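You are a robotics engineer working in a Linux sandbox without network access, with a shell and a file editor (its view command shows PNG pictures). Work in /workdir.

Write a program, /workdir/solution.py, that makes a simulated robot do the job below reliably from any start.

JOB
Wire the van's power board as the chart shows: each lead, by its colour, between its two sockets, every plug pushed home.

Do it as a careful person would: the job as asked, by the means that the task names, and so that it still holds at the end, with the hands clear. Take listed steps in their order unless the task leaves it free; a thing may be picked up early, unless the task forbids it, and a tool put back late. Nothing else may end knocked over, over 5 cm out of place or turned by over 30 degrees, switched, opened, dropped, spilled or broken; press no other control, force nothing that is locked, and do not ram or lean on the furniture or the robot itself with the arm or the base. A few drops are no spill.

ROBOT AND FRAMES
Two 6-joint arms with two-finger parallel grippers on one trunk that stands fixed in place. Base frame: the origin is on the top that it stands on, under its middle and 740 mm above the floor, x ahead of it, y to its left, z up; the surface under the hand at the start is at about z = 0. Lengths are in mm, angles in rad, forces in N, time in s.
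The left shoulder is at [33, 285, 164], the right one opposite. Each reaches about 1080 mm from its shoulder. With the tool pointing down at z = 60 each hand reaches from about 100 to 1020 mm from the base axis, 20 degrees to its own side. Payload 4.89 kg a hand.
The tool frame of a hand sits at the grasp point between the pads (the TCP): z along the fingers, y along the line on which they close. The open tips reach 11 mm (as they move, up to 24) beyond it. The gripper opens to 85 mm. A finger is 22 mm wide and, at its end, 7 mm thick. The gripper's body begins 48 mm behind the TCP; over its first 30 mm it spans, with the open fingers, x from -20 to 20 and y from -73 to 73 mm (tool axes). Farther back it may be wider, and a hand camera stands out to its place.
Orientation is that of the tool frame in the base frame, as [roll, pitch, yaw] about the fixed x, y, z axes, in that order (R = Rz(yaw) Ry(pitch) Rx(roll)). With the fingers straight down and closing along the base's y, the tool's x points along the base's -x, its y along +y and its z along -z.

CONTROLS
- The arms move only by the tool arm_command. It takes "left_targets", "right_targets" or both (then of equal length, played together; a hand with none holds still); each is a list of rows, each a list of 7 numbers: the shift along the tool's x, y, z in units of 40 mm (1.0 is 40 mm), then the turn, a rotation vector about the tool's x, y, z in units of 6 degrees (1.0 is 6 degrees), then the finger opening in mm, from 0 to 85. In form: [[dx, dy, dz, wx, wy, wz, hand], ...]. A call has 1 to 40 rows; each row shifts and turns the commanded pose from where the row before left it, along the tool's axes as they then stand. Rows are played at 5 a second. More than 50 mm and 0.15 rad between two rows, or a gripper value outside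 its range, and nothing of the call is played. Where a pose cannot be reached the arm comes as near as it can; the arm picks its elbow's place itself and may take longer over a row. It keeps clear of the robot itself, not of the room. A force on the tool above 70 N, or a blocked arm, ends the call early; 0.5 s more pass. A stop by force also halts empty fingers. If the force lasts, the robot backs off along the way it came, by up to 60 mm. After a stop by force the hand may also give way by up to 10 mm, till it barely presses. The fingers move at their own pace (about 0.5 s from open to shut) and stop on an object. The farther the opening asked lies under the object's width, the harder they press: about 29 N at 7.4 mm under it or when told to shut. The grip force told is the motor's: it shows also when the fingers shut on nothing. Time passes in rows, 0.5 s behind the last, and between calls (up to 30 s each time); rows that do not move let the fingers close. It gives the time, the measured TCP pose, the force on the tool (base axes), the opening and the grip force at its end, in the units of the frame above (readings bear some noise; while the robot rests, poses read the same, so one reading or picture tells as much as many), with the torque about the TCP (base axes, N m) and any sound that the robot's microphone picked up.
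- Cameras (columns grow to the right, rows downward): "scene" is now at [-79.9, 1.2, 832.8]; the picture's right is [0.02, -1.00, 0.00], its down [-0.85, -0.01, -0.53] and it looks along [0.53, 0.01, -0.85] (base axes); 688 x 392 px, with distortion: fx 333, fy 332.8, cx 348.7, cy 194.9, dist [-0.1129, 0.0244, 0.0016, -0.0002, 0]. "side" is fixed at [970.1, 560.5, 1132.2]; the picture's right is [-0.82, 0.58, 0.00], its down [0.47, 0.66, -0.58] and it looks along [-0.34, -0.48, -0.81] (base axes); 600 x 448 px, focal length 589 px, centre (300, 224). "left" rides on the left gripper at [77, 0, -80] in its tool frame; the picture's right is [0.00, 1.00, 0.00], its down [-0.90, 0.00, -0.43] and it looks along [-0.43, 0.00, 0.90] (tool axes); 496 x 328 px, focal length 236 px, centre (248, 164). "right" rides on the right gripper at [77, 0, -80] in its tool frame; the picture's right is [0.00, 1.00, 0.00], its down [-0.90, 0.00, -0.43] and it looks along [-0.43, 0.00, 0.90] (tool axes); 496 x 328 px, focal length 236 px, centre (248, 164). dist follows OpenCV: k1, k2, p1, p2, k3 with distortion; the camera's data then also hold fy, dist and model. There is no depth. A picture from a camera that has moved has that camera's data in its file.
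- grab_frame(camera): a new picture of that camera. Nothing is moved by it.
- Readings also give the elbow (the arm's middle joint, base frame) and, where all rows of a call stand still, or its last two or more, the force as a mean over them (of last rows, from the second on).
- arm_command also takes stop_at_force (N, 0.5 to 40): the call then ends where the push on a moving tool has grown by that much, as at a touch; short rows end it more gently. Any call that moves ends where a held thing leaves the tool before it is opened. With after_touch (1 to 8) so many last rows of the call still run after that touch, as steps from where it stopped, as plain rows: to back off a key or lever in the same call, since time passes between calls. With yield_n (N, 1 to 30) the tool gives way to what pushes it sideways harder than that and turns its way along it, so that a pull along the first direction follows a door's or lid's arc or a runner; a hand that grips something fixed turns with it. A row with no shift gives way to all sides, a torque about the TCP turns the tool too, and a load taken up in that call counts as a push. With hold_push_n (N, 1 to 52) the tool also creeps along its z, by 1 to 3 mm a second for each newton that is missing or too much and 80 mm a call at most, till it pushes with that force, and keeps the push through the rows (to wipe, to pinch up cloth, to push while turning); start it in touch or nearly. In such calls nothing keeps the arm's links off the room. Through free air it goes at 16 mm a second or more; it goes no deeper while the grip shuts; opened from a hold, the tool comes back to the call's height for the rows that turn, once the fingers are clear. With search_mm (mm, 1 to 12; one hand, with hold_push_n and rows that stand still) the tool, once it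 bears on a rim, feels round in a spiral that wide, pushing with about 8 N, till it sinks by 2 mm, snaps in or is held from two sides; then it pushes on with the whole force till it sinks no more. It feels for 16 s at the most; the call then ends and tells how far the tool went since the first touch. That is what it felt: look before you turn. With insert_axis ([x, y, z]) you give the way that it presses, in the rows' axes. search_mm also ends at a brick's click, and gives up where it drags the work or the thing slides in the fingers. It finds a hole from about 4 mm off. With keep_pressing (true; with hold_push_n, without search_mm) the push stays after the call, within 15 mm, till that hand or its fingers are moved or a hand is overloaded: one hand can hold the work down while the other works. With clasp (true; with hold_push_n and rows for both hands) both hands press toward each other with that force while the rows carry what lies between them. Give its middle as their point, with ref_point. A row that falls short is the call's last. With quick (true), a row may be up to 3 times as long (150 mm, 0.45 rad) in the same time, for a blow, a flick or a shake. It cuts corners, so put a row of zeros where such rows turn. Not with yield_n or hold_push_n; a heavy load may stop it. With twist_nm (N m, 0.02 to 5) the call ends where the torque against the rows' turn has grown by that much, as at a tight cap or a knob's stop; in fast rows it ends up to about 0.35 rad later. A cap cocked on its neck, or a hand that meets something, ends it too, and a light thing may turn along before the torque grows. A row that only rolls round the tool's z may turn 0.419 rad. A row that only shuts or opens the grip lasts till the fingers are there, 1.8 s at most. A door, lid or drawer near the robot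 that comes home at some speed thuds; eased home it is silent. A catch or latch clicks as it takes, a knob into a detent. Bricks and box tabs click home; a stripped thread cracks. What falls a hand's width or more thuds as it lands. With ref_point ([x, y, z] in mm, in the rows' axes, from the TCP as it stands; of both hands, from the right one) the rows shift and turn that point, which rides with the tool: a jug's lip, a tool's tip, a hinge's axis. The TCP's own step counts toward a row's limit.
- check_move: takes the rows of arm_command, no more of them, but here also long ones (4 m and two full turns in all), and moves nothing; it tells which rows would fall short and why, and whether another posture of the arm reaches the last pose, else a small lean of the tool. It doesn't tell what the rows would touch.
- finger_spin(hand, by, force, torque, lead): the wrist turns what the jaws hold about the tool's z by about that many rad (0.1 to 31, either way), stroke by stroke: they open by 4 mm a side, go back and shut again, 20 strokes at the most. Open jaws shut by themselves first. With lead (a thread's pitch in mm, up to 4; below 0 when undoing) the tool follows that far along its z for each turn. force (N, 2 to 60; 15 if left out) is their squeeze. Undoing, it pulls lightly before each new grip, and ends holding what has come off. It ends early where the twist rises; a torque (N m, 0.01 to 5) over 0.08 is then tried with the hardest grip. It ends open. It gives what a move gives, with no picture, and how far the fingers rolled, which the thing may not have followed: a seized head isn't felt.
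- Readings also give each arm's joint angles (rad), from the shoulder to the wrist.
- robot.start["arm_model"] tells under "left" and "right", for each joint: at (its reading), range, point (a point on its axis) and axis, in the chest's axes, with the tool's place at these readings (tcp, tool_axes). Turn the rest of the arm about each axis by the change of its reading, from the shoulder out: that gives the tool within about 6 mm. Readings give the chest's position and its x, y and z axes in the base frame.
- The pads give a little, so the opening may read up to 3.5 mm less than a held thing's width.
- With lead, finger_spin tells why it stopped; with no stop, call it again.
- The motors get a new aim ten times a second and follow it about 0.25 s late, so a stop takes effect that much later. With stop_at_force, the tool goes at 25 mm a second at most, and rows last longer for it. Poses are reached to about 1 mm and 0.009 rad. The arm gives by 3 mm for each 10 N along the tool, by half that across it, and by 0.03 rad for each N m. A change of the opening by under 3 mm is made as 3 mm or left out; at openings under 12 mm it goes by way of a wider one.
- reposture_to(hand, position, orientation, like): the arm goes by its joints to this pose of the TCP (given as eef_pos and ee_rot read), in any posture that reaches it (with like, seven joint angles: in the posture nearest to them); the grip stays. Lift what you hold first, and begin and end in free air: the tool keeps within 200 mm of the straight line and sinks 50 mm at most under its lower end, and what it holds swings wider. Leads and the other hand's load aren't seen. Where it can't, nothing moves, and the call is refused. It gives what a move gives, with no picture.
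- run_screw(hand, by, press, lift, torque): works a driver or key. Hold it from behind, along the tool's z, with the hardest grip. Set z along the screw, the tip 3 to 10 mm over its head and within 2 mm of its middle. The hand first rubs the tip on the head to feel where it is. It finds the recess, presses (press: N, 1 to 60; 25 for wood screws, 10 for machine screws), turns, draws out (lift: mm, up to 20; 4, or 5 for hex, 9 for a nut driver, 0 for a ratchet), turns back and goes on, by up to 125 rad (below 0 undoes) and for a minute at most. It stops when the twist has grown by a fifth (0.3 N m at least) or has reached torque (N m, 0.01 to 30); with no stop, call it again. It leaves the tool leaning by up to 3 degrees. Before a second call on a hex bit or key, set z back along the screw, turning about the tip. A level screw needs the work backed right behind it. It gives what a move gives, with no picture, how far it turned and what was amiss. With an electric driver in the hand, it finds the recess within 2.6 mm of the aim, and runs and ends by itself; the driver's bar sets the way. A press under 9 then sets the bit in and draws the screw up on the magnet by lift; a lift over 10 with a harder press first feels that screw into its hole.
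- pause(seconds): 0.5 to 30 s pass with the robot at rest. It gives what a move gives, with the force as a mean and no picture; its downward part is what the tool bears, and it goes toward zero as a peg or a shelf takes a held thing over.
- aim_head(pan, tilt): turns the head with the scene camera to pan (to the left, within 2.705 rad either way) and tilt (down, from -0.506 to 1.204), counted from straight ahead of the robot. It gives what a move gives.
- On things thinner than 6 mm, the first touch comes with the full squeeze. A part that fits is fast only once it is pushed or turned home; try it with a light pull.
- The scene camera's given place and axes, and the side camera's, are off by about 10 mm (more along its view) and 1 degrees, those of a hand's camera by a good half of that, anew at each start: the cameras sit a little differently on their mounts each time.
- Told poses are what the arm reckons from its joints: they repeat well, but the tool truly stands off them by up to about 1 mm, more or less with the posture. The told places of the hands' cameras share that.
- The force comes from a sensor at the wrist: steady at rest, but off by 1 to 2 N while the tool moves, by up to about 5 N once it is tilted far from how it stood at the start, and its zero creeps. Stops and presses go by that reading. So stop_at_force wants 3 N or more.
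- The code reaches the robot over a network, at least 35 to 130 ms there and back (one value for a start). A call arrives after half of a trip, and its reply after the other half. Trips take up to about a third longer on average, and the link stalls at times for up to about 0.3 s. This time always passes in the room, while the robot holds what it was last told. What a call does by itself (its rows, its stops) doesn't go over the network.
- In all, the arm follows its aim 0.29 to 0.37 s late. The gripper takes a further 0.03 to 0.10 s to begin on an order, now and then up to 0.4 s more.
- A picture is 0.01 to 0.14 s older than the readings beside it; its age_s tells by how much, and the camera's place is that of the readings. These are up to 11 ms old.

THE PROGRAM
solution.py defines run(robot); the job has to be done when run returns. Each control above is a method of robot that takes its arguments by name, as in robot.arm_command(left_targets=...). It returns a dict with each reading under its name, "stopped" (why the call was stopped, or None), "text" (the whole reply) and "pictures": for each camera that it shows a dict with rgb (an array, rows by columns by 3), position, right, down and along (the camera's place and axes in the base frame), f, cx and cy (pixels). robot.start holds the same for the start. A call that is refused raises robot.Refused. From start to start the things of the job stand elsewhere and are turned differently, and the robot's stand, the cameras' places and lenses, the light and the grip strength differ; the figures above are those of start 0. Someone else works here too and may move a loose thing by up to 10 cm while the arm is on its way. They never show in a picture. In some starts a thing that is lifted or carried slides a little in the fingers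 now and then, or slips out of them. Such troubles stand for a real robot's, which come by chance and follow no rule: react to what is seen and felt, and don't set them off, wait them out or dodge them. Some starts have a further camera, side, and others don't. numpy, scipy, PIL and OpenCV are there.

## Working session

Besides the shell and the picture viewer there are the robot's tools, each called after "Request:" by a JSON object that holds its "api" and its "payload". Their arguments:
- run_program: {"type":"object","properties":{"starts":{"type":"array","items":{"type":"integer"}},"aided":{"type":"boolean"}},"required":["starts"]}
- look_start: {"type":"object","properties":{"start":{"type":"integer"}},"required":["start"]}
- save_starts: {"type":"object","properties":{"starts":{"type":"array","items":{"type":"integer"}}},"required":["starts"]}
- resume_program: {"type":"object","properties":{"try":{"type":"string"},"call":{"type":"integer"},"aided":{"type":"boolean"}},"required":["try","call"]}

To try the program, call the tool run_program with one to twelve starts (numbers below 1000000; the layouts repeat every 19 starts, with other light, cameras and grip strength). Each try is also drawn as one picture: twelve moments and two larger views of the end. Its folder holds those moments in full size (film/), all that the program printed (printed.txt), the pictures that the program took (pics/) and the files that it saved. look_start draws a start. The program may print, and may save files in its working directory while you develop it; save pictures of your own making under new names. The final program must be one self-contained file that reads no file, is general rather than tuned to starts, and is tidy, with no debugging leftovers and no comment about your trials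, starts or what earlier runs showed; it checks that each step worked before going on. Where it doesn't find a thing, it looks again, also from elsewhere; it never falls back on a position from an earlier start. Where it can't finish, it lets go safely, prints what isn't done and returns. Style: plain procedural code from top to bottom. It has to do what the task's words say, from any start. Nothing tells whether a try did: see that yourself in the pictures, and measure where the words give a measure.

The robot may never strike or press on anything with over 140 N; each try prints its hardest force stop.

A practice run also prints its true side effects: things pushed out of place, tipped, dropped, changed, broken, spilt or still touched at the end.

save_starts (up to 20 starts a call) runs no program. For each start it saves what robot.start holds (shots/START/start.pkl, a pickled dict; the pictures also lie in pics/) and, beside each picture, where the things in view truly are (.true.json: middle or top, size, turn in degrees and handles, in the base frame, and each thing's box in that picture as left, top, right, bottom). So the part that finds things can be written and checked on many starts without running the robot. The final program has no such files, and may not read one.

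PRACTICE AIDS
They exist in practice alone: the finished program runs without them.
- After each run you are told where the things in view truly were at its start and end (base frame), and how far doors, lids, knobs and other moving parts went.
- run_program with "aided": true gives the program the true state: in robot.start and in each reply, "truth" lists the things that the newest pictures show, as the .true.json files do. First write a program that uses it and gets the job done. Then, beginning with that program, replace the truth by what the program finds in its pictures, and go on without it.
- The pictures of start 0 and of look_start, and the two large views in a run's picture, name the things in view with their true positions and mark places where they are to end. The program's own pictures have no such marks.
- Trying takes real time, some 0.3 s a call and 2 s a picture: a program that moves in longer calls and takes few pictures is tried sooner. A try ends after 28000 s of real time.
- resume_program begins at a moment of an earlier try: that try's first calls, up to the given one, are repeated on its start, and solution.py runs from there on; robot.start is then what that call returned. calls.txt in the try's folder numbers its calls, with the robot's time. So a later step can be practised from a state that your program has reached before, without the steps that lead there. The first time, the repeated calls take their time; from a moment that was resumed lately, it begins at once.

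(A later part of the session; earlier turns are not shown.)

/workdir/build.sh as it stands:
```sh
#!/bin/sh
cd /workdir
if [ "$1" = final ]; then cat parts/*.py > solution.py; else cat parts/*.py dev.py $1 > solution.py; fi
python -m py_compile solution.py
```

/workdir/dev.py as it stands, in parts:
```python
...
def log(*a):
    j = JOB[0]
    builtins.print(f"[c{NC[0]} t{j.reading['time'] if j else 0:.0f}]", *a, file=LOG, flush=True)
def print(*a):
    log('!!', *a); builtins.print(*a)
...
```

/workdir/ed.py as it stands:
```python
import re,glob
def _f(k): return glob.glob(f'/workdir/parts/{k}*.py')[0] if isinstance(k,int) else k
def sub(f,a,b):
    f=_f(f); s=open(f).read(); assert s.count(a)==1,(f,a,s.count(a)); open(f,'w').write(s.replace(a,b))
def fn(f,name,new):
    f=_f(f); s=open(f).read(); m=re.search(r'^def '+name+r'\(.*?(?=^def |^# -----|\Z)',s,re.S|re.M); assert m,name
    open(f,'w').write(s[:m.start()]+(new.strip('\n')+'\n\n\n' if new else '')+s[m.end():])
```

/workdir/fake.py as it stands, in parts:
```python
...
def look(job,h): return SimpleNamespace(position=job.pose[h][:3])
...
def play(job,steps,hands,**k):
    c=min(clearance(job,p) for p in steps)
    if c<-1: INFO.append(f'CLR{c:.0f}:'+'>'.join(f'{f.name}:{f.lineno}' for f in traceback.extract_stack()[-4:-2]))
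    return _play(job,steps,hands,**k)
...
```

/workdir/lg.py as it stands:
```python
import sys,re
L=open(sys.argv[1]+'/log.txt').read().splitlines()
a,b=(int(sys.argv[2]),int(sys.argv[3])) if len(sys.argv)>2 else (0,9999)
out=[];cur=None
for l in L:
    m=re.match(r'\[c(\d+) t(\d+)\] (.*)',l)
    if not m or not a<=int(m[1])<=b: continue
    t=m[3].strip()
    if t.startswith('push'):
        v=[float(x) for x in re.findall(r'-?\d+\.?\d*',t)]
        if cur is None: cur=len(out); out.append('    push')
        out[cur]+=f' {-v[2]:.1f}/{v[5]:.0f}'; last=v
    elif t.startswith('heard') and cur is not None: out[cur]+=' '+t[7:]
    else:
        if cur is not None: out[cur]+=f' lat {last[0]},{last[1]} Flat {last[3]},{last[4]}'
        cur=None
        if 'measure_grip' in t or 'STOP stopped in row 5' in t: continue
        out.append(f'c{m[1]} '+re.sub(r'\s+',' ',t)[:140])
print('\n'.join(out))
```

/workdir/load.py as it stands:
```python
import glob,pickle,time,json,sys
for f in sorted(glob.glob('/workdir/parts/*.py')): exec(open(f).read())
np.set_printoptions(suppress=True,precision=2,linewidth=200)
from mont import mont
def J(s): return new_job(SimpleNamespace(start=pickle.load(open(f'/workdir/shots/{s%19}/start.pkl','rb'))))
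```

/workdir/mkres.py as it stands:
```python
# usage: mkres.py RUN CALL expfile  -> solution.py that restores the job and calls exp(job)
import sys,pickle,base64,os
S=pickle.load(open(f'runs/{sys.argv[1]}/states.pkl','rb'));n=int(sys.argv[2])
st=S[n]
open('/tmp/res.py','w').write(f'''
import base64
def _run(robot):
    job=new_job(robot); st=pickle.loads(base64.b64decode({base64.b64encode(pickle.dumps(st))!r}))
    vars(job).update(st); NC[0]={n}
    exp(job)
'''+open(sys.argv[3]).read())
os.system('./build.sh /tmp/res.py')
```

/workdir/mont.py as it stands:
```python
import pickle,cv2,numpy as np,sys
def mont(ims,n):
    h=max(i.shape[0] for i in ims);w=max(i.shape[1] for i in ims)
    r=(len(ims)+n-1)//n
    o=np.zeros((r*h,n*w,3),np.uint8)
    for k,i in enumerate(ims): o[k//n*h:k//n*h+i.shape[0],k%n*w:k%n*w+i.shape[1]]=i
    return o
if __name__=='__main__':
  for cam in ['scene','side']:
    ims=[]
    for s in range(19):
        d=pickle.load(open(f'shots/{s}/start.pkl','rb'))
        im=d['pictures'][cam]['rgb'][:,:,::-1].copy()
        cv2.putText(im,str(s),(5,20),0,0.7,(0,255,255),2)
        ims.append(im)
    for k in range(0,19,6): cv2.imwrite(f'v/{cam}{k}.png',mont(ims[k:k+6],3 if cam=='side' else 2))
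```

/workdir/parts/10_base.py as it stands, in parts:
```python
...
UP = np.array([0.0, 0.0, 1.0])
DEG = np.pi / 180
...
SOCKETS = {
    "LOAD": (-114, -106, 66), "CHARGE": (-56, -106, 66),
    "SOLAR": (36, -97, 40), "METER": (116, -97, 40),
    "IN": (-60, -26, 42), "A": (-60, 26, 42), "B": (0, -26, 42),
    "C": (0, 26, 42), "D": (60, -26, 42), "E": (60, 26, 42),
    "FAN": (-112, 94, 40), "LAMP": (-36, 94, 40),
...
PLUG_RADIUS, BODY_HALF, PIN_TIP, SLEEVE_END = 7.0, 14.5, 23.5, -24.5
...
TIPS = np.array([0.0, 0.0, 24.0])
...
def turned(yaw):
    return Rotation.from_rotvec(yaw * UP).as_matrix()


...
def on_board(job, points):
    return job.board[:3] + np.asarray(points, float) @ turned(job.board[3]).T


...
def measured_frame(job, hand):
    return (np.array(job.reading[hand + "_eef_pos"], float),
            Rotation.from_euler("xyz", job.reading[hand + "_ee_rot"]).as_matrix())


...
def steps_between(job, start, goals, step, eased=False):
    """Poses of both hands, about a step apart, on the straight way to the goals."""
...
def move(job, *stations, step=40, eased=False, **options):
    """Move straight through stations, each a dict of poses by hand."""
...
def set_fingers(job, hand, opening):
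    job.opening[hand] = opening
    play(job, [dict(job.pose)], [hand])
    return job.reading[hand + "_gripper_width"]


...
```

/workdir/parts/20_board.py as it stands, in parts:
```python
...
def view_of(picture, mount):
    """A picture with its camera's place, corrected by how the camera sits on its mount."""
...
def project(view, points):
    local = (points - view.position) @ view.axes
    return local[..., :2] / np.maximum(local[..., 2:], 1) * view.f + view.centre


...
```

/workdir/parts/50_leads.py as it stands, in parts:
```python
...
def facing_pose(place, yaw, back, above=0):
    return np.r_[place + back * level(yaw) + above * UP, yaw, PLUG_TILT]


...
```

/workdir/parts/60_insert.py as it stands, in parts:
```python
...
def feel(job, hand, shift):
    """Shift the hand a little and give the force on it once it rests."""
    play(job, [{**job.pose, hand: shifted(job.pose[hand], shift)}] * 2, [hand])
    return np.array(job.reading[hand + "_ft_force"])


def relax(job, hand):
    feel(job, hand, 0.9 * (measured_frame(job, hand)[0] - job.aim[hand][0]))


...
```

Request:
{"api": "run_program", "payload": {"starts": [0,2,5,7,8,13,16], "aided": true}}

```text
start 0: the program ran to its end; ended at 985 s after 530 calls; force stops 0; side effects: none; picture: runs/012_start0/film.png
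truly, at the start (base frame, mm): red lead middle [526.0, 311.0, 3.0]; red plug middle [566.0, 210.0, 7.0], turned 9.0 degrees; red plug middle [522.0, 202.0, 7.0], turned -169.0 degrees; yellow lead middle [375.0, 296.0, 3.0]; yellow plug middle [393.0, 188.0, 7.0], turned 178.0 degrees; yellow plug middle [349.0, 190.0, 7.0], turned -3.0 degrees; orange lead middle [605.0, -420.0, 3.0]; orange plug middle [609.0, -311.0, 7.0], turned -170.0 degrees; orange plug middle [566.0, -319.0, 7.0], turned 9.0 degrees; white lead middle [637.0, 325.0, 3.0]; white plug middle [663.0, 219.0, 7.0], turned 1.0 degrees; white plug middle [619.0, 218.0, 7.0], turned -176.0 degrees; green lead middle [355.0, -380.0, 3.0]; green plug middle [342.0, -272.0, 7.0], turned 18.0 degrees; green plug middle [300.0, -286.0, 7.0], turned -160.0 degrees; blue lead middle [454.0, -422.0, 3.0]
truly, at the end (base frame, mm): red lead middle [361.0, -116.0, 72.0]; red plug middle [428.0, -75.0, 57.0], turned -81.0 degrees; red plug middle [374.0, -157.0, 82.0], turned 83.0 degrees; yellow lead middle [441.0, -178.0, 92.0]; yellow plug middle [525.0, -147.0, 55.0], turned -58.0 degrees; yellow plug middle [433.0, -156.0, 82.0], turned 82.0 degrees; orange lead middle [495.0, 14.0, 72.0]; orange plug middle [453.0, 44.0, 55.0], turned 123.0 degrees; orange plug middle [429.0, -24.0, 57.0], turned -102.0 degrees; white lead middle [400.0, -50.0, 78.0]; white plug middle [377.0, 44.0, 55.0], turned -60.0 degrees; white plug middle [489.0, -76.0, 57.0], turned 81.0 degrees; green lead middle [584.0, -18.0, 72.0]; green plug middle [605.0, 44.0, 55.0], turned 115.0 degrees; green plug middle [489.0, -24.0, 57.0], turned -100.0 degrees; blue lead middle [599.0, -12.0, 91.0]

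start 2: the program ran to its end; ended at 974 s after 509 calls; force stops 0; side effects: none; picture: runs/012_start2/film.png
truly, at the start (base frame, mm): red lead middle [546.0, 321.0, 3.0]; red plug middle [567.0, 214.0, 7.0], turned -1.0 degrees; red plug middle [523.0, 214.0, 7.0], turned -179.0 degrees; yellow lead middle [345.0, 298.0, 3.0]; yellow plug middle [356.0, 196.0, 7.0], turned -5.0 degrees; yellow plug middle [316.0, 189.0, 7.0], turned -10.0 degrees; orange lead middle [645.0, -407.0, 3.0]; orange plug middle [642.0, -298.0, 7.0], turned -166.0 degrees; orange plug middle [599.0, -308.0, 7.0], turned 12.0 degrees; white lead middle [618.0, 327.0, 3.0]; white plug middle [663.0, 228.0, 7.0], turned 12.0 degrees; white plug middle [620.0, 219.0, 7.0], turned -166.0 degrees; green lead middle [292.0, -387.0, 3.0]; green plug middle [353.0, -297.0, 7.0], turned -23.0 degrees; green plug middle [313.0, -280.0, 7.0], turned 159.0 degrees; blue lead middle [474.0, -404.0, 3.0]
truly, at the end (base frame, mm): red lead middle [363.0, -117.0, 72.0]; red plug middle [429.0, -76.0, 57.0], turned -62.0 degrees; red plug middle [374.0, -157.0, 82.0], turned 83.0 degrees; yellow lead middle [498.0, -201.0, 92.0]; yellow plug middle [433.0, -156.0, 82.0], turned 47.0 degrees; yellow plug middle [525.0, -147.0, 55.0], turned -63.0 degrees; orange lead middle [395.0, 35.0, 74.0]; orange plug middle [429.0, -24.0, 57.0], turned -116.0 degrees; orange plug middle [453.0, 44.0, 55.0], turned 99.0 degrees; white lead middle [474.0, 6.0, 115.0]; white plug middle [489.0, -76.0, 57.0], turned 61.0 degrees; white plug middle [377.0, 44.0, 55.0], turned -61.0 degrees; green lead middle [582.0, 14.0, 65.0]; green plug middle [605.0, 44.0, 55.0], turned 130.0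 degrees; green plug middle [489.0, -23.0, 57.0], turned -54.0 degrees; blue lead middle [594.0, -10.0, 75.0]

start 5: the program ran to its end; ended at 1099 s after 579 calls; force stops 0; side effects: none; picture: runs/012_start5/film.png
truly, at the start (base frame, mm): red lead middle [512.0, 433.0, 4.0]; red plug middle [535.0, 331.0, 7.0], turned -178.0 degrees; red plug middle [510.0, 324.0, 7.0], turned 8.0 degrees; yellow lead middle [342.0, 391.0, 3.0]; yellow plug middle [357.0, 283.0, 7.0], turned 176.0 degrees; yellow plug middle [313.0, 286.0, 7.0], turned -5.0 degrees; orange lead middle [585.0, -291.0, 7.0]; orange plug middle [630.0, -190.0, 6.0], turned 165.0 degrees; orange plug middle [588.0, -185.0, 7.0], turned 171.0 degrees; white lead middle [569.0, 423.0, 4.0]; white plug middle [645.0, 335.0, 7.0], turned -148.0 degrees; white plug middle [601.0, 327.0, 7.0], turned -145.0 degrees; green lead middle [427.0, -312.0, 3.0]; green plug middle [407.0, -205.0, 7.0], turned 21.0 degrees; green plug middle [366.0, -221.0, 7.0], turned -157.0 degrees; blue lead middle [522.0, -304.0, 4.0]
truly, at the end (base frame, mm): red lead middle [370.0, -31.0, 73.0]; red plug middle [429.0, 24.0, 57.0], turned -40.0 degrees; red plug middle [375.0, -57.0, 82.0], turned 101.0 degrees; yellow lead middle [495.0, -99.0, 89.0]; yellow plug middle [433.0, -56.0, 82.0], turned 49.0 degrees; yellow plug middle [525.0, -47.0, 55.0], turned -83.0 degrees; orange lead middle [499.0, 111.0, 74.0]; orange plug middle [453.0, 145.0, 55.0], turned 139.0 degrees; orange plug middle [429.0, 76.0, 57.0], turned -99.0 degrees; white lead middle [476.0, 110.0, 115.0]; white plug middle [489.0, 24.0, 57.0], turned 52.0 degrees; white plug middle [377.0, 144.0, 55.0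], turned -40.0 degrees; green lead middle [589.0, 88.0, 70.0]; green plug middle [605.0, 145.0, 55.0], turned 140.0 degrees; green plug middle [489.0, 77.0, 57.0], turned -98.0 degrees; blue lead middle [591.0, 104.0, 85.0]
orange lead: the fingers met something
orange lead: the fingers met something

start 7: the program ran to its end; ended at 534 s after 307 calls; force stops 0; side effects: pw blue lead is still touched; picture: runs/012_start7/film.png
truly, at the start (base frame, mm): red lead middle [509.0, 324.0, 3.0]; red plug middle [557.0, 225.0, 7.0], turned 15.0 degrees; red plug middle [514.0, 216.0, 7.0], turned 11.0 degrees; yellow lead middle [415.0, 353.0, 3.0]; yellow plug middle [452.0, 251.0, 7.0], turned 5.0 degrees; yellow plug middle [408.0, 245.0, 7.0], turned 7.0 degrees; orange lead middle [656.0, -381.0, 3.0]; orange plug middle [673.0, -273.0, 7.0], turned -177.0 degrees; orange plug middle [629.0, -276.0, 7.0], turned 2.0 degrees; white lead middle [583.0, 314.0, 3.0]; white plug middle [650.0, 229.0, 7.0], turned 27.0 degrees; white plug middle [611.0, 208.0, 7.0], turned -152.0 degrees; green lead middle [463.0, -422.0, 4.0]; green plug middle [428.0, -318.0, 7.0], turned 29.0 degrees; green plug middle [389.0, -344.0, 7.0], turned 31.0 degrees; blue lead middle [491.0, -419.0, 5.0]
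truly, at the end (base frame, mm): red lead middle [508.0, 324.0, 3.0]; red plug middle [557.0, 225.0, 7.0], turned 16.0 degrees; red plug middle [514.0, 216.0, 7.0], turned 13.0 degrees; yellow lead middle [415.0, 353.0, 3.0]; yellow plug middle [452.0, 251.0, 7.0], turned 6.0 degrees; yellow plug middle [408.0, 245.0, 7.0], turned 8.0 degrees; orange lead middle [656.0, -381.0, 3.0]; orange plug middle [673.0, -273.0, 7.0], turned -177.0 degrees; orange plug middle [629.0, -276.0, 7.0], turned 2.0 degrees; white lead middle [583.0, 314.0, 3.0]; white plug middle [650.0, 229.0, 7.0], turned 27.0 degrees; white plug middle [611.0, 208.0, 7.0], turned -152.0 degrees; green lead middle [592.0, -21.0, 95.0]; green plug middle [606.0, 45.0, 55.0], turned 147.0 degrees; green plug middle [489.0, -24.0, 57.0], turned -138.0 degrees; blue lead middle [500.0, -10.0, 95.0]
blue lead: the fingers met something
blue lead: there is no room at D
blue lead: there is no room at D
blue lead: there is no room at D
blue lead: there is no room at D
blue lead: there is no room at D
blue lead: there is no room at D
blue lead: there is no room at D
f
    try: return g(job, *a, **k)
                ~^^^^^^^^^^^^^^
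  File "solution.py", line 1115, in unplug
    raise Trouble("there is no room at " + name)
<run_path>.Trouble: there is no room at D

start 8: the program ran to its end; ended at 332 s after 192 calls; force stops 0; side effects: pw green lead is still touched; picture: runs/012_start8/film.png
truly, at the start (base frame, mm): red lead middle [573.0, 254.0, 6.0]; red plug middle [564.0, 140.0, 7.0], turned 43.0 degrees; red plug middle [512.0, 167.0, 7.0], turned 159.0 degrees; yellow lead middle [333.0, 271.0, 3.0]; yellow plug middle [369.0, 169.0, 7.0], turned -172.0 degrees; yellow plug middle [326.0, 163.0, 7.0], turned 7.0 degrees; orange lead middle [568.0, -448.0, 3.0]; orange plug middle [615.0, -350.0, 7.0], turned 166.0 degrees; orange plug middle [572.0, -339.0, 7.0], turned -15.0 degrees; white lead middle [584.0, 235.0, 3.0]; white plug middle [652.0, 150.0, 7.0], turned 22.0 degrees; white plug middle [611.0, 130.0, 7.0], turned -153.0 degrees; green lead middle [388.0, -457.0, 7.0]; green plug middle [385.0, -348.0, 6.0], turned 10.0 degrees; green plug middle [356.0, -356.0, 6.0], turned 8.0 degrees; blue lead middle [450.0, -482.0, 4.0]
truly, at the end (base frame, mm): red lead middle [573.0, 254.0, 6.0]; red plug middle [564.0, 140.0, 7.0], turned 43.0 degrees; red plug middle [512.0, 167.0, 7.0], turned 159.0 degrees; yellow lead middle [333.0, 271.0, 3.0]; yellow plug middle [369.0, 169.0, 7.0], turned -172.0 degrees; yellow plug middle [326.0, 163.0, 7.0], turned 7.0 degrees; orange lead middle [568.0, -448.0, 3.0]; orange plug middle [615.0, -350.0, 7.0], turned 166.0 degrees; orange plug middle [572.0, -339.0, 7.0], turned -15.0 degrees; white lead middle [584.0, 235.0, 3.0]; white plug middle [652.0, 150.0, 7.0], turned 22.0 degrees; white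 plug middle [611.0, 130.0, 7.0], turned -153.0 degrees; green lead middle [538.0, -7.0, 77.0]; green plug middle [489.0, -74.0, 57.0], turned -142.0 degrees; green plug middle [606.0, -8.0, 59.0], turned 108.0 degrees; blue lead middle [385.0, -362.0, 4.0]
green lead: the fingers met something
green lead: there is no room at C
green lead: there is no room at C
green lead: there is no room at C
green lead: there is no room at C
green lead: there is no room at C
green lead: there is no room at C
green lead: there is no room at C
f
    try: return g(job, *a, **k)
                ~^^^^^^^^^^^^^^
  File "solution.py", line 1115, in unplug
    raise Trouble("there is no room at " + name)
<run_path>.Trouble: there is no room at C

start 13: the program ran to its end; ended at 484 s after 280 calls; force stops 0; side effects: pw blue lead is still touched; picture: runs/012_start13/film.png
truly, at the start (base frame, mm): red lead middle [528.0, 228.0, 3.0]; red plug middle [561.0, 125.0, 7.0], turned 6.0 degrees; red plug middle [517.0, 120.0, 7.0], turned -173.0 degrees; yellow lead middle [309.0, 205.0, 3.0]; yellow plug middle [357.0, 108.0, 7.0], turned -165.0 degrees; yellow plug middle [314.0, 97.0, 7.0], turned 14.0 degrees; orange lead middle [559.0, -518.0, 3.0]; orange plug middle [606.0, -421.0, 7.0], turned 165.0 degrees; orange plug middle [564.0, -408.0, 7.0], turned 173.0 degrees; white lead middle [625.0, 187.0, 3.0]; white plug middle [663.0, 85.0, 7.0], turned 8.0 degrees; white plug middle [619.0, 79.0, 7.0], turned -170.0 degrees; green lead middle [438.0, -527.0, 4.0]; green plug middle [430.0, -420.0, 7.0], turned -167.0 degrees; green plug middle [389.0, -428.0, 7.0], turned -165.0 degrees; blue lead middle [492.0, -510.0, 4.0]
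truly, at the end (base frame, mm): red lead middle [528.0, 228.0, 3.0]; red plug middle [561.0, 125.0, 7.0], turned 6.0 degrees; red plug middle [517.0, 120.0, 7.0], turned -173.0 degrees; yellow lead middle [309.0, 205.0, 3.0]; yellow plug middle [357.0, 108.0, 7.0], turned -165.0 degrees; yellow plug middle [314.0, 97.0, 7.0], turned 14.0 degrees; orange lead middle [559.0, -518.0, 3.0]; orange plug middle [606.0, -421.0, 7.0], turned 165.0 degrees; orange plug middle [564.0, -408.0, 7.0], turned 173.0 degrees; white lead middle [625.0, 187.0, 3.0]; white plug middle [663.0, 85.0, 7.0], turned 8.0 degrees; white plug middle [619.0, 79.0, 7.0], turned -170.0 degrees; green lead middle [581.0, -89.0, 65.0]; green plug middle [605.0, -56.0, 55.0], turned 133.0 degrees; green plug middle [489.0, -124.0, 57.0], turned -52.0 degrees; blue lead middle [538.0, -95.0, 75.0]
blue lead: the fingers met something
blue lead: there is no room at D
blue lead: there is no room at D
blue lead: there is no room at D
blue lead: there is no room at D
blue lead: there is no room at D
blue lead: there is no room at D
blue lead: there is no room at D
f
    try: return g(job, *a, **k)
                ~^^^^^^^^^^^^^^
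  File "solution.py", line 1115, in unplug
    raise Trouble("there is no room at " + name)
<run_path>.Trouble: there is no room at D

start 16: the program ran to its end; ended at 314 s after 162 calls; force stops 0; side effects: pw green lead a is still touched; picture: runs/012_start16/film.png
truly, at the start (base frame, mm): red lead middle [551.0, 282.0, 3.0]; red plug middle [554.0, 173.0, 7.0], turned -11.0 degrees; red plug middle [510.0, 181.0, 7.0], turned 170.0 degrees; yellow lead middle [241.0, 244.0, 3.0]; yellow plug middle [302.0, 153.0, 7.0], turned -158.0 degrees; yellow plug middle [261.0, 137.0, 7.0], turned 21.0 degrees; orange lead middle [524.0, -396.0, 3.0]; orange plug middle [601.0, -319.0, 7.0], turned 150.0 degrees; orange plug middle [563.0, -294.0, 7.0], turned -35.0 degrees; white lead middle [647.0, 330.0, 3.0]; white plug middle [630.0, 223.0, 7.0], turned -21.0 degrees; white plug middle [589.0, 238.0, 7.0], turned 161.0 degrees; green lead middle [359.0, -411.0, 3.0]; green plug middle [406.0, -313.0, 7.0], turned -14.0 degrees; green plug middle [363.0, -302.0, 7.0], turned 168.0 degrees; blue lead middle [501.0, -442.0, 4.0]
truly, at the end (base frame, mm): red lead middle [551.0, 282.0, 3.0]; red plug middle [554.0, 173.0, 7.0], turned -11.0 degrees; red plug middle [510.0, 181.0, 7.0], turned 170.0 degrees; yellow lead middle [241.0, 244.0, 3.0]; yellow plug middle [302.0, 153.0, 7.0], turned -158.0 degrees; yellow plug middle [261.0, 137.0, 7.0], turned 21.0 degrees; orange lead middle [524.0, -396.0, 3.0]; orange plug middle [601.0, -319.0, 7.0], turned 150.0 degrees; orange plug middle [563.0, -294.0, 7.0], turned -35.0 degrees; white lead middle [647.0, 330.0, 3.0]; white plug middle [630.0, 223.0, 7.0], turned -21.0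 degrees; white plug middle [589.0, 238.0, 7.0], turned 161.0 degrees; green lead middle [569.0, 23.0, 186.0]; green plug middle [605.0, 46.0, 259.0], turned 87.0 degrees; green plug middle [488.0, -25.0, 57.0], turned -53.0 degrees; blue lead middle [501.0, -442.0, 4.0]
green lead: the plug has slid in the fingers
green lead: there is no room at C
green lead: there is no room at C
green lead: there is no room at C
green lead: there is no room at C
green lead: there is no room at C
green lead: there is no room at C
green lead: there is no room at C
f
    try: return g(job, *a, **k)
                ~^^^^^^^^^^^^^^
  File "solution.py", line 1115, in unplug
    raise Trouble("there is no room at " + name)
<run_path>.Trouble: there is no room at C
```

View /workdir/runs/012_start0/film.png

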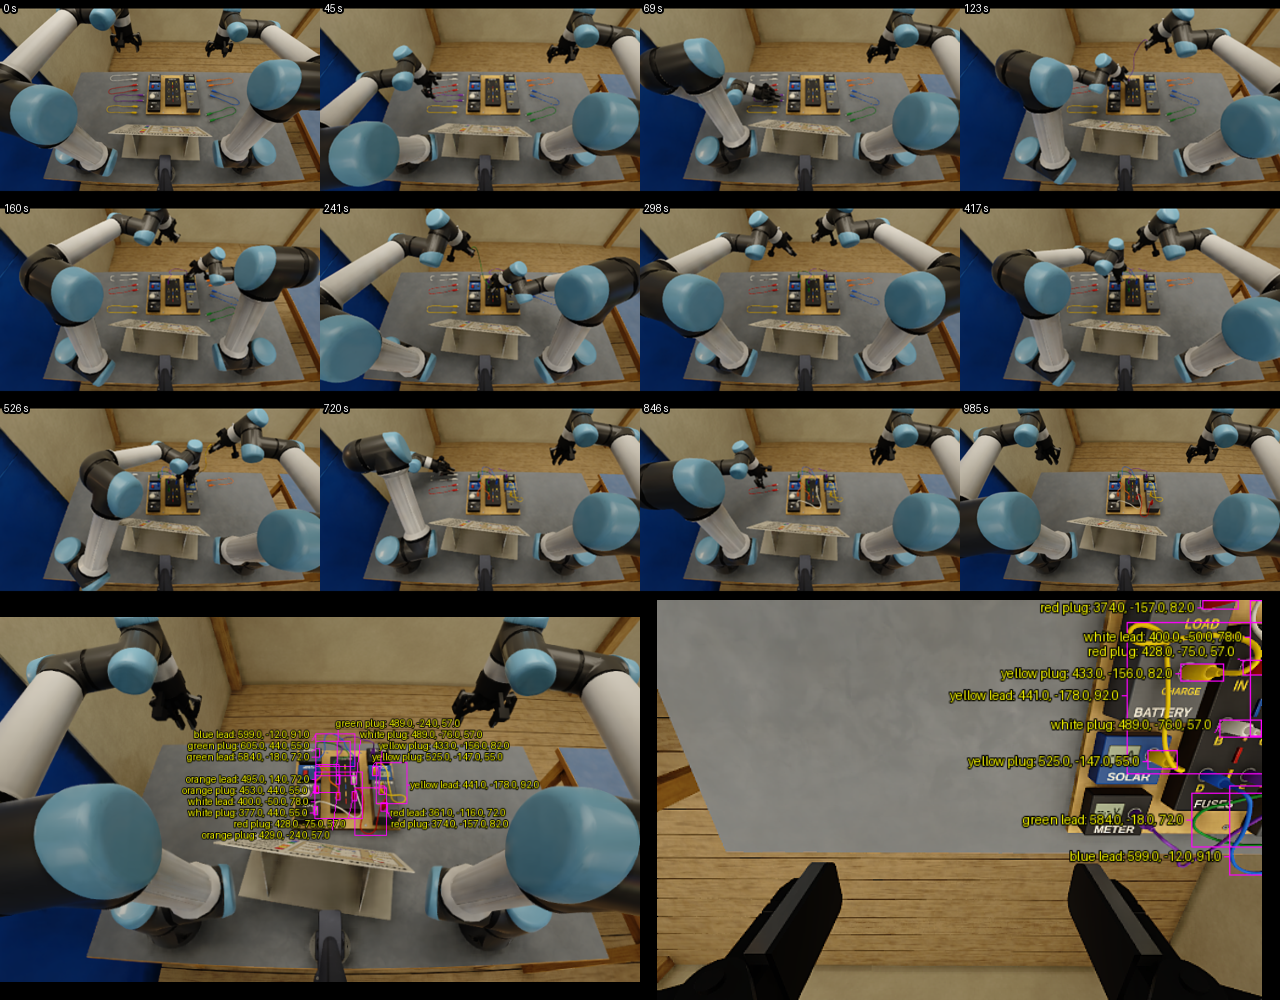

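```bash
cd /workdir; cp -r parts parts_012; for s in 7 8 13 16; do echo == $s; python lg.py runs/012_start$s 0 9999 | grep -v 'no room\|unplug\|Traceback' | tail -16 | cut -c1-230; done
```

```text
== 7
c250 in [ 0.7 -1.5 -5.4] F [2.7 4.4 7.7] w 14.0
c251 press_on_shoulder blue right D shot 37
    push 3.2/3 4.5/7 4.7/11 4.7/15 snap 7.5/16 8.5/19 lat 0.0,0.0 Flat -1.0,0.5
c264 plug_in blue left PUMP shot 37
c267 seen-believed [-0.5 0. -0.2] pin [ 3.3 0. -2.9] angle 61>50 [35.5 49.2]
    push -0.0/-0 -0.0/2 0.1/7 0.1/10 0.1/15 lat 0.0,0.0 Flat -2.9,2.9
c277 out [ 0.2 0.1 -0.1] F [-4.4 0.6 9.6] w 12.7
    push -0.0/0 -0.0/1 -0.0/5 0.2/7 1.9/8 2.1/13 2.2/15 2.4/19 lat 0.0,0.0 Flat -3.6,-0.5
c288 in [-1.9 2. -3. ] F [-4.5 -0.4 11. ] w 12.7
c289 press_on_shoulder blue left PUMP shot 39
    push 3.1/5 3.5/11 4.0/15 4.5/20 4.7/24 5.5/28 5.6/33 5.7/37 5.8/44 lat 0.0,0.0 Flat -1.7,-0.6
c303 pull_out blue left PUMP shot 39
c304 STOP stopped in row 4 (left hand): the force on the tool changed by as much as was as ['f', 'grasp']
c307 grasp left width 23.7 0.0 at [531. 41.7 54.4] [120. -30.]
c307 !! blue lead: the fingers met something
c307 END real 842
== 8
c139 true-believed grip left [ 0.2 -0.6 -0.2] tilt 1 shot 27
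c139 seen-believed [-0.3 0. 0.1] pin [-1. 0. 0.5] angle 60>62 [44.6 52.4]
    push -0.0/2 -0.0/2 1.0/4 1.9/6 2.8/8 3.2/10 4.2/12 6.1/9 snap 8.2/10 8.2/14 lat 0.0,0.0 Flat 0.3,-0.7
c154 home [ 0.7 -0.5 -9. ] F [-0.7 3.4 9. ] w 12.8
c157 plug_in green left PHONE shot 28
c159 true-believed grip left [-0.1 0.5 -0.8] tilt 2 shot 28
c160 seen-believed [0.7 0. 0.2] pin [ 2.3 0. -0.7] angle 61>56 [25.9 53.6]
    push -0.0/1 -0.0/3 0.8/5 1.6/8 2.3/10 2.5/10 3.4/14 lat 0.0,0.0 Flat -2.3,0.3
c172 in [ 0.4 -0.4 -3.5] F [ 0.5 -1. 7.8] w 13.6
c173 press_on_shoulder green left PHONE shot 30
    push 4.2/2 4.4/7 4.6/11 5.3/15 5.4/19 5.5/25 5.7/29 6.0/33 6.3/39 6.4/42 lat 0.0,0.0 Flat -1.5,-0.1
c188 pull_out green left PHONE shot 30
c189 STOP stopped in row 4 (left hand): the force on the tool changed by as much as was as ['f', 'grasp']
c192 grasp left width 24.0 0.1 at [606.3 -8.4 54.1] [120. -30.]
c192 !! green lead: the fingers met something
c192 END real 553
== 13
c218 grasp right width 12.8 32.9 at [454.4 124.9 214.7] [270. -33.]
c219 plug_in blue right D shot 41
c222 seen-believed [ 1.5 0. -1.7] pin [ 1.3 0. -1.5] angle 60>61 [61.5 56.7]
    push -0.0/-0 -0.0/0 -0.0/2 2.0/3 2.6/5 3.4/7 4.1/9 5.5/10 snap 7.3/10 8.6/10 8.7/12 lat 0.0,0.0 Flat 0.5,0.3
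c238 home [-0. -0.2 -9.6] F [12.8 7.8 4.3] w 12.8
c241 plug_in blue left PUMP shot 43
c244 seen-believed [-0.8 0. 1. ] pin [-0.5 0. 0.8] angle 61>60 [41.7 49.7]
    push -0.0/1 -0.0/3 0.7/5 2.0/6 2.4/9 2.9/11 3.4/13 3.8/15 4.8/16 4.9/19 lat 0.0,0.0 Flat -2.5,0.8
c259 in [-0.3 -0.4 -4.9] F [ 4.2 -0.6 10.8] w 14.0
c260 press_on_shoulder blue left PUMP shot 45
    push 5.2/3 5.7/7 5.9/12 6.2/16 6.7/20 7.2/24 7.8/28 8.8/30 8.8/37 8.8/41 8.9/47 lat 0.0,0.0 Flat -3.7,0.0
c276 pull_out blue left PUMP shot 45
c277 STOP stopped in row 4 (left hand): the force on the tool changed by as much as was as ['f', 'grasp']
c280 grasp left width 24.4 0.1 at [530.5 -58.2 54.3] [120. -30.]
c280 !! blue lead: the fingers met something
c280 END real 784
== 16
c127 take_free_plug green shot 26
c131 hangs [11.3 14.1 1.3] [-28.4 9.3] [79.9 79.5]
c133 hangs [2. 0.6 1.1] [-27.6 9.6] [72.9 60.7 72.8]
c135 grasp right width 13.2 38.9 at [501.9 214.8 212.6] [270. -42.]
c136 plug_in green right C shot 29
c138 true-believed grip right [ 3.8 -0.5 -1.8] tilt 3 shot 29
c139 true-believed grip left [ 1. -0.1 0.4] tilt 1 shot 30
c139 true-believed grip right [ 3.8 -0.5 -1.8] tilt 3 shot 30
c139 seen-believed [2.9 0. 0.5] pin [ 6. 0. -1.8] angle 59>49 [56.4 29.1]
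    push -0.0/-0 -0.0/-0 -0.0/2 0.1/7 3.1/3 3.3/7 4.0/9 4.4/11 5.2/14 7.1/13 snap 8.7/13 8.8/16 lat 0.0,0.0 Flat -1.9,0.1
c156 home [ 0.1 1. -9.7] F [ 2.9 -4.8 2.9] w 12.8
c159 plug_in green left PHONE shot 31
c161 true-believed grip left [ 1.3 0.1 -0.4] tilt 1 shot 31
c162 seen-believed [-7.1 0. 11.2] pin [-1.8 0. 6.9] angle 60>43 [49.8 28.5]
c162 !! green lead: the plug has slid in the fingers
c162 END real 487
```

```bash
cd /workdir && cat > e1.py <<'E'
def tr(job):
    r=job.robot.grab_frame(camera='right')
    return [(np.array(t['centre'])-on_board(job,SOCKETS['PHONE']),t.get('tilt')) for t in r['truth'] if t['name']=='green plug' and t['centre'][0]>560]
def st(job,h,tag):
    tcp,ax=measured_frame(job,h); tips=tcp+ax@TIPS-on_board(job,SOCKETS['PHONE']); R=turned(job.pose[h][3])
    F=np.array(job.reading[h+'_ft_force'])-Z[0]; T=(np.array(job.reading[h+'_wrist_torque'])-Z[1])*1000-np.cross(ax@TIPS,F)
    log(tag,'tips',tips@R,'z',(ax[:,2]@R)[:2]/DEG,'F',F@R,'T',(T@R).round(),'w',job.reading[h+'_gripper_width'])
Z=[0,0]
def exp(job):
    h='left';name='PHONE';yaw=job.pose[h][3]
    log(tr(job))
    above = {h: np.r_[on_board(job, SOCKETS[name]) + 38 * UP, yaw, 0]}
    move(job, above, step=5); feel(job,h,0*UP)
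    Z[:]=np.array(job.reading[h+'_ft_force']),np.array(job.reading[h+'_wrist_torque'])
    log(Z,tr(job))
    set_fingers(job,h,8); feel(job,h,0*UP); st(job,h,'shut'); log(tr(job)); look(job,h)
    force=0*UP
    while force[2]<28 and job.pose[h][2]>above[h][2]-30:
        force=feel(job,h,np.r_[0.1*force[:2],-2.5])-Z[0]; st(job,h,'p')
    log(tr(job)); look(job,h)
    for d in ((1.5,0),(-3,0),(1.5,0),(0,1.5),(0,-3),(0,1.5),(3,0),(-6,0),(3,0),(0,3),(0,-6),(0,3)):
        feel(job,h,turned(yaw)@np.r_[d,0]); st(job,h,f'w{d}')
    log(tr(job))
    relax(job,h); set_fingers(job,h,24); feel(job,h,0*UP); st(job,h,'open')
    goal=facing_pose(on_board(job,SOCKETS[name])+BODY_HALF*UP,yaw,-3)
    for p in steps_between(job,job.pose,{h:goal},3):
        play(job,[p,p],[h]); st(job,h,'g')
        if np.linalg.norm(job.reading[h+'_ft_force']-Z[0])>15: break
    look(job,h); log(tr(job))
E
python mkres.py 012_start8 173 e1.py
```

```text
(no output)
```

Request:
{"api": "resume_program", "payload": {"try": "012_start8", "call": 173, "aided": true}}

```text
start 8: the program ran to its end; ended at 343 s after 40 calls; force stops 0; side effects: pw green lead is still touched; picture: runs/013_start8/film.png
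truly, at the start (base frame, mm): red lead middle [573.0, 254.0, 6.0]; red plug middle [564.0, 140.0, 7.0], turned 43.0 degrees; red plug middle [512.0, 167.0, 7.0], turned 159.0 degrees; yellow lead middle [333.0, 271.0, 3.0]; yellow plug middle [369.0, 169.0, 7.0], turned -172.0 degrees; yellow plug middle [326.0, 163.0, 7.0], turned 7.0 degrees; orange lead middle [568.0, -448.0, 3.0]; orange plug middle [615.0, -350.0, 7.0], turned 166.0 degrees; orange plug middle [572.0, -339.0, 7.0], turned -15.0 degrees; white lead middle [584.0, 235.0, 3.0]; white plug middle [652.0, 150.0, 7.0], turned 22.0 degrees; white plug middle [611.0, 130.0, 7.0], turned -153.0 degrees; green lead middle [388.0, -457.0, 7.0]; green plug middle [385.0, -348.0, 6.0], turned 10.0 degrees; green plug middle [356.0, -356.0, 6.0], turned 8.0 degrees; blue lead middle [450.0, -482.0, 4.0]
truly, at the end (base frame, mm): red lead middle [573.0, 254.0, 6.0]; red plug middle [564.0, 140.0, 7.0], turned 43.0 degrees; red plug middle [512.0, 167.0, 7.0], turned 159.0 degrees; yellow lead middle [333.0, 271.0, 3.0]; yellow plug middle [369.0, 169.0, 7.0], turned -172.0 degrees; yellow plug middle [326.0, 163.0, 7.0], turned 7.0 degrees; orange lead middle [568.0, -448.0, 3.0]; orange plug middle [615.0, -350.0, 7.0], turned 166.0 degrees; orange plug middle [572.0, -339.0, 7.0], turned -15.0 degrees; white lead middle [584.0, 235.0, 3.0]; white plug middle [652.0, 150.0, 7.0], turned 22.0 degrees; white plug middle [611.0, 130.0, 7.0], turned -153.0 degrees; green lead middle [533.0, -1.0, 74.0]; green plug middle [489.0, -74.0, 57.0], turned -142.0 degrees; green plug middle [605.0, -7.0, 55.0], turned 106.0 degrees; blue lead middle [385.0, -362.0, 4.0]
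```

```bash
cd /workdir && sed 's/  */ /g; s/^\[c[0-9]* t[0-9]*\]//' runs/013_start8/log.txt | cut -c1-130; cat > t1.py <<'E'
exec(open('load.py').read())
S=pickle.load(open('/workdir/runs/013_start8/shots.pkl','rb'))
ims=[]
for s in S:
    job=SimpleNamespace(**s['job']);v=view_of(s['pic'],job.mount[s['cam']]);c=project(v,on_board(job,SOCKETS['PHONE'])+35*UP)
    if s['cam']=='left': ims.append(cv2.resize(cv2.getRectSubPix(v.rgb[:,:,::-1].copy(),(200,200),(float(c[0]),float(c[1]))),(400,400),interpolation=cv2.INTER_CUBIC))
cv2.imwrite('v/a.png',np.hstack(ims))
E
python t1.py
```

```text
 [(array([ 0.2, -0.2, 20.4]), 0)]
 [array([ 0.3, 0.9, -1.1]), array([-0., 0., 0.])] [(array([ 0.2, -2.2, 20.4]), 4)]
 shut tips [-0.3 0. 35.2] z [-0. 0.2] F [-0.7 1. 1.2] T [-15. -22. -0.] w 8.8
 [(array([ 1.2, -1.2, 20.4]), 4)]
 p tips [-0.1 0. 34. ] z [-0. 0.2] F [-0.2 0.2 3.2] T [-23. 86. -0.] w 8.8
 p tips [-0.4 -0.1 33.7] z [-0.2 0.1] F [-0.7 -0.9 7.7] T [-10. 69. -0.] w 8.8
 p tips [-0.5 -0.1 33.6] z [-0.3 0. ] F [ 0.1 -0.4 11.6] T [19. 77. -0.] w 8.8
 p tips [-1.4 -0.6 32.6] z [-0.5 -0.1] F [ 0.9 0.4 16. ] T [-25. 51. 30.] w 10.0
 p tips [-1.5 -0.5 32.5] z [-0.4 -0.3] F [ 0.4 0.5 21.6] T [-55. 44. 30.] w 9.5
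 p tips [-1.8 -0.7 32.4] z [-0.6 -0.2] F [-0.1 1.3 25.4] T [68. 41. 10.] w 9.5
 p tips [-1.9 -0.8 32.3] z [-0.7 -0.2] F [ 0.3 2. 29.3] T [32. 33. 11.] w 9.5
 [(array([ 2.2, -2.2, 19.4]), 7)]
 w(1.5, 0) tips [-0.4 -0.7 29.4] z [-0.4 0. ] F [-0.5 1.6 23.6] T [-36. 87. 10.] w 9.5
 heard: snap
 w(-3, 0) tips [-1. -0.5 29.2] z [-0.1 -0.2] F [ 6.3 1.2 24.1] T [-23. 78. 39.] w 9.5
 w(1.5, 0) tips [-1. -0.4 29.1] z [-0.3 -0.2] F [ 4.3 2. 23.9] T [-34. 81. 20.] w 9.5
 w(0, 1.5) tips [-0.9 -0.1 29.1] z [-0.3 -0.4] F [ 4. -0.9 23.8] T [-50. 102. 29.] w 9.5
 w(0, -3) tips [-0.9 -0.7 29.1] z [-0.3 -0. ] F [ 4. 4.6 24.1] T [ 39. 112. -10.] w 9.5
 w(0, 1.5) tips [-0.8 -0.7 29. ] z [-0.3 -0.1] F [ 4.1 2.6 24.2] T [22. 80. 20.] w 9.5
 w(3, 0) tips [ 0.9 -1.2 28.2] z [-0.6 -0.3] F [-0.6 -0.5 22.7] T [23. 55. 10.] w 9.2
 w(-6, 0) tips [-0.7 -0.6 28.8] z [ 0.2 -0.3] F [12.6 0.9 24.1] T [ 45. 116. 8.] w 8.3
 w(3, 0) tips [-0.6 -0.5 28.9] z [-0.2 -0.2] F [ 4.8 1.6 24.4] T [52. 87. -0.] w 8.3
 w(0, 3) tips [-0.5 0.4 28.8] z [-0.3 -0.5] F [ 4.4 -3.4 24.1] T [-5. 86. 49.] w 8.3
 w(0, -6) tips [-0.4 -0.9 28.8] z [-0.3 0.3] F [ 4.9 8.4 25.2] T [101. 122. -38.] w 8.3
 w(0, 3) tips [-0.5 -0.7 28.8] z [-0.2 -0.1] F [ 6. 1.8 24.5] T [-25. 74. 20.] w 8.3
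 [(array([ 1.2, -1.2, 15.4]), 5)]
 open tips [-0.2 -0.7 28.8] z [-0. 0.1] F [ 0.3 -0.2 0.7] T [-7. 47. 0.] w 24.5
 g tips [-0.4 -0.3 23. ] z [-6.2 0.1] F [-0.7 0.3 1.6] T [ 11. -30. 11.] w 24.5
 g tips [-1.4 0. 20.8] z [-11.8 0.2] F [-0.9 0.2 1.5] T [ 19. -89. 11.] w 24.5
 g tips [-1.8 0. 17.5] z [-17.7 0.1] F [-0.9 0.5 2.1] T [ -29. -106. 14.] w 24.5
 g tips [-2.3 -0. 14.8] z [-23.3 0.1] F [-1.3 0.3 2.3] T [ -11. -199. -17.] w 24.5
 g tips [-3.3 0.2 12.2] z [-28.7 0.1] F [-1.3 0.5 2.2] T [ -20. -210. 16.] w 24.5
 [(array([ 1.2, -1.2, 15.4]), 4)]
 END real 550
```

View /workdir/v/a.png

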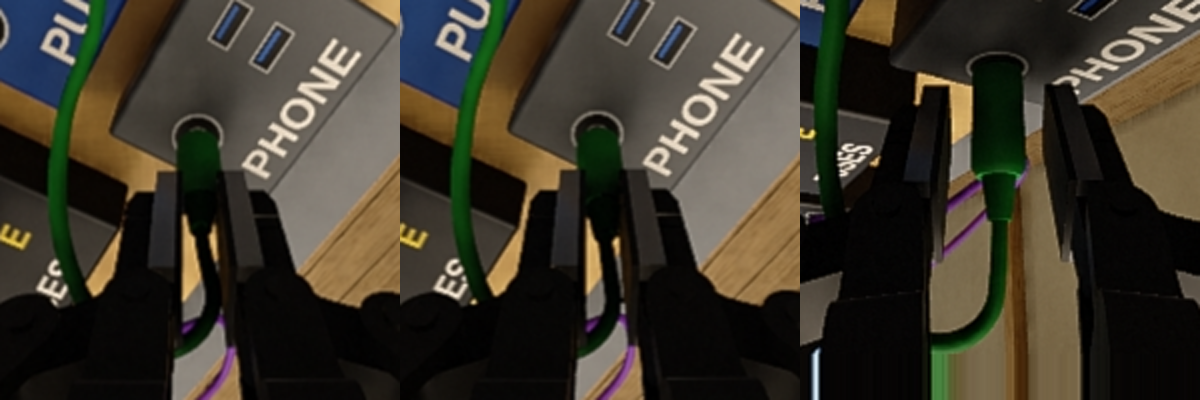

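```bash
cd /workdir; cat > stats.py <<'E'
import sys,re,numpy as np
for d in sys.argv[1:]:
    L=open(d+'/log.txt').read().splitlines(); out=[];F=[];g=0
    for l in L:
        t=l.split('] ',1)[-1].strip()
        if t.startswith('grasp') and 'width 1' in t: g=t.split()[4]
        if t.startswith('plug_in'): out.append(t.split()[2][0]+t.split()[3]+':'); F=[]
        elif t.startswith('push'): F.append(float(re.findall(r'-?\d+\.?\d*',t)[5]))
        elif t.startswith('heard: snap'): out[-1]+='%d'%max(F[-4:] or [0])
        elif t.startswith('heard'): out.append('<'+t[7:]+'>')
        elif t.startswith('out '): out[-1]+='o'
        elif t.startswith('press_on'): out[-1]+='S'; F=[]
        elif t.startswith('let_hang'): out.append('H')
        elif t.startswith('unplug'): out.append('U')
        elif t.startswith('adopt'): out[-1]+='m'
        elif t.startswith('!!'): out.append('!'+l[2:l.index(' ')])
    print(d[5:],'grip',g,' '.join(out),L[-1])
E
python stats.py runs/012*; grep -h "seen-bel" runs/012_start{0,2,5}/log.txt | sed 's/.*pin//; s/  */ /g' | awk '{printf "%s |", $0; if (NR%4==0) print ""}'
```

```text
012_start0 grip 29.0 lE:11 rMETER:9 rC:11 lPHONE:10 rD:14 lPUMP:S19 lSOLAR:S15 rCHARGE:14 rA:13 lLAMP:S16 rB:10 lFAN:10 lIN:S18 rLOAD:15 [c530 t985] END real 1611
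012_start13 grip 32.9 lE:S21 rMETER:7 H rC:8 lPHONE:13 H rD:10 lPUMP:S !280 U !280 U !280 U !280 U !280 U !280 U !280 U !280 U [c280 t484] END real 784
012_start16 grip 38.9 lE:11 rMETER:o14 H rC:13 lPHONE: !162 U !162 U !162 U !162 U !162 U !162 U !162 U !162 U [c162 t314] END real 487
012_start2 grip 41.0 lE:19 rMETER:10 H rC:11 lPHONE:13 rD:17 lPUMP:20 lSOLAR:14 rCHARGE:18 rA:21 lLAMP:19 rB:20 lFAN:11 lIN:17 rLOAD:14 [c509 t974] END real 1521
012_start5 grip 41.6 lE:19 rMETER:18 H rC:15 lPHONE:15 H rD:13 lPUMP:11 lSOLAR:19 rCHARGE:14 !342 !352 H rA:S17 lLAMP:17 rB:20 lFAN:20 lIN:8 rLOAD:14 [c579 t1099] END real 1737
012_start7 grip 32.9 lE:oS18 rMETER:S22 rC:14 lPHONE:oS14 rD:S15 lPUMP:oS !307 U !307 U !307 U !307 U !307 U !307 U !307 U !307 U [c307 t534] END real 842
012_start8 grip 24.8 lE:S15 rMETER:S19 rC:12 lPHONE:S !192 U !192 U !192 U !192 U !192 U !192 U !192 U !192 U [c192 t332] END real 553
 [-0.2 0. -1.5] angle 60>62 [38.5 55.6] | [ 1.3 0. -1. ] angle 61>57 [45.5 54.8] | [ 0.1 0. -1. ] angle 60>58 [32.1 56.6] | [ 1.3 0. -1.5] angle 59>57 [29.7 53. ] |
 [ 0.9 0. -1.4] angle 61>58 [52.5 57.5] | [ 0.1 0. -1.1] angle 60>60 [43.1 53.2] | [ 0.5 0. -1.1] angle 60>60 [27.9 56.1] | [1.3 0. 0.7] angle 61>60 [34.8 55. ] |
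 [ 0.9 0. -0.6] angle 61>58 [33.7 51.4] | [ 1.3 0. -0.1] angle 60>59 [15.7 55. ] | [ 0.6 0. -0.4] angle 60>57 [31.9 43.7] | [2.1 0. 0.1] angle 60>60 [28.9 48.5] |
 [ 0.8 0. -0.9] angle 60>61 [50.7 61.7] | [ 2.5 0. -1. ] angle 62>56 [54.4 41.9] | [-1.3 0. -0.4] angle 60>60 [40.1 56.5] | [ 0.5 0. -1. ] angle 59>57 [46.6 55.3] |
 [ 0.8 0. -3.1] angle 64>60 [35.4 51.6] | [-0.2 0. -0.4] angle 60>60 [31.8 53.2] | [0.4 0. 0.3] angle 60>60 [57.5 57.8] | [-0.3 0. -0.4] angle 60>59 [45. 52.7] |
 [-0.4 0. -0.6] angle 60>59 [33. 55.9] | [ 0.6 0. -0.5] angle 60>58 [35.4 54.7] | [ 1. 0. -0.2] angle 60>58 [34.2 53.3] | [ 1.8 0. -0.5] angle 61>54 [23.3 45.3] |
 [-0.6 0. 0.6] angle 61>62 [48.4 46.6] | [-0.5 0. -0.5] angle 60>59 [40.7 49.6] | [-0.7 0. -0.7] angle 60>60 [47.1 53.8] | [ 0.6 0. -0.2] angle 62>60 [56.5 56.2] |
 [ 1.6 0. -1.7] angle 60>58 [57. 57.6] | [ 3.6 0. -2.6] angle 61>52 [52.7 51.6] | [1.2 0. 1.3] angle 61>54 [53.6 55.6] | [ 0.8 0. -1.1] angle 61>61 [40.7 52.1] |
 [-0. 0. -1.7] angle 61>58 [51.7 55.2] | [ 0.4 0. -0.5] angle 59>60 [57.2 54.4] | [ 0.8 0. -1. ] angle 60>60 [45. 56.1] | [ 1.1 0. -1.4] angle 61>56 [57.7 46.6] |
 [0.5 0. 2.7] angle 60>53 [33.8 50. ] | [ 1.3 0. -0.4] angle 59>59 [11.2 53.2] | [ 0.9 0. -0.5] angle 60>57 [48.7 45.2] | [-0.2 0. -0.3] angle 60>62 [50.3 43.7] |
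 [ 0.2 0. -0.6] angle 60>61 [61.2 55.7] | [ 2.5 0. -1.8] angle 62>55 [53.3 45.3] |
```

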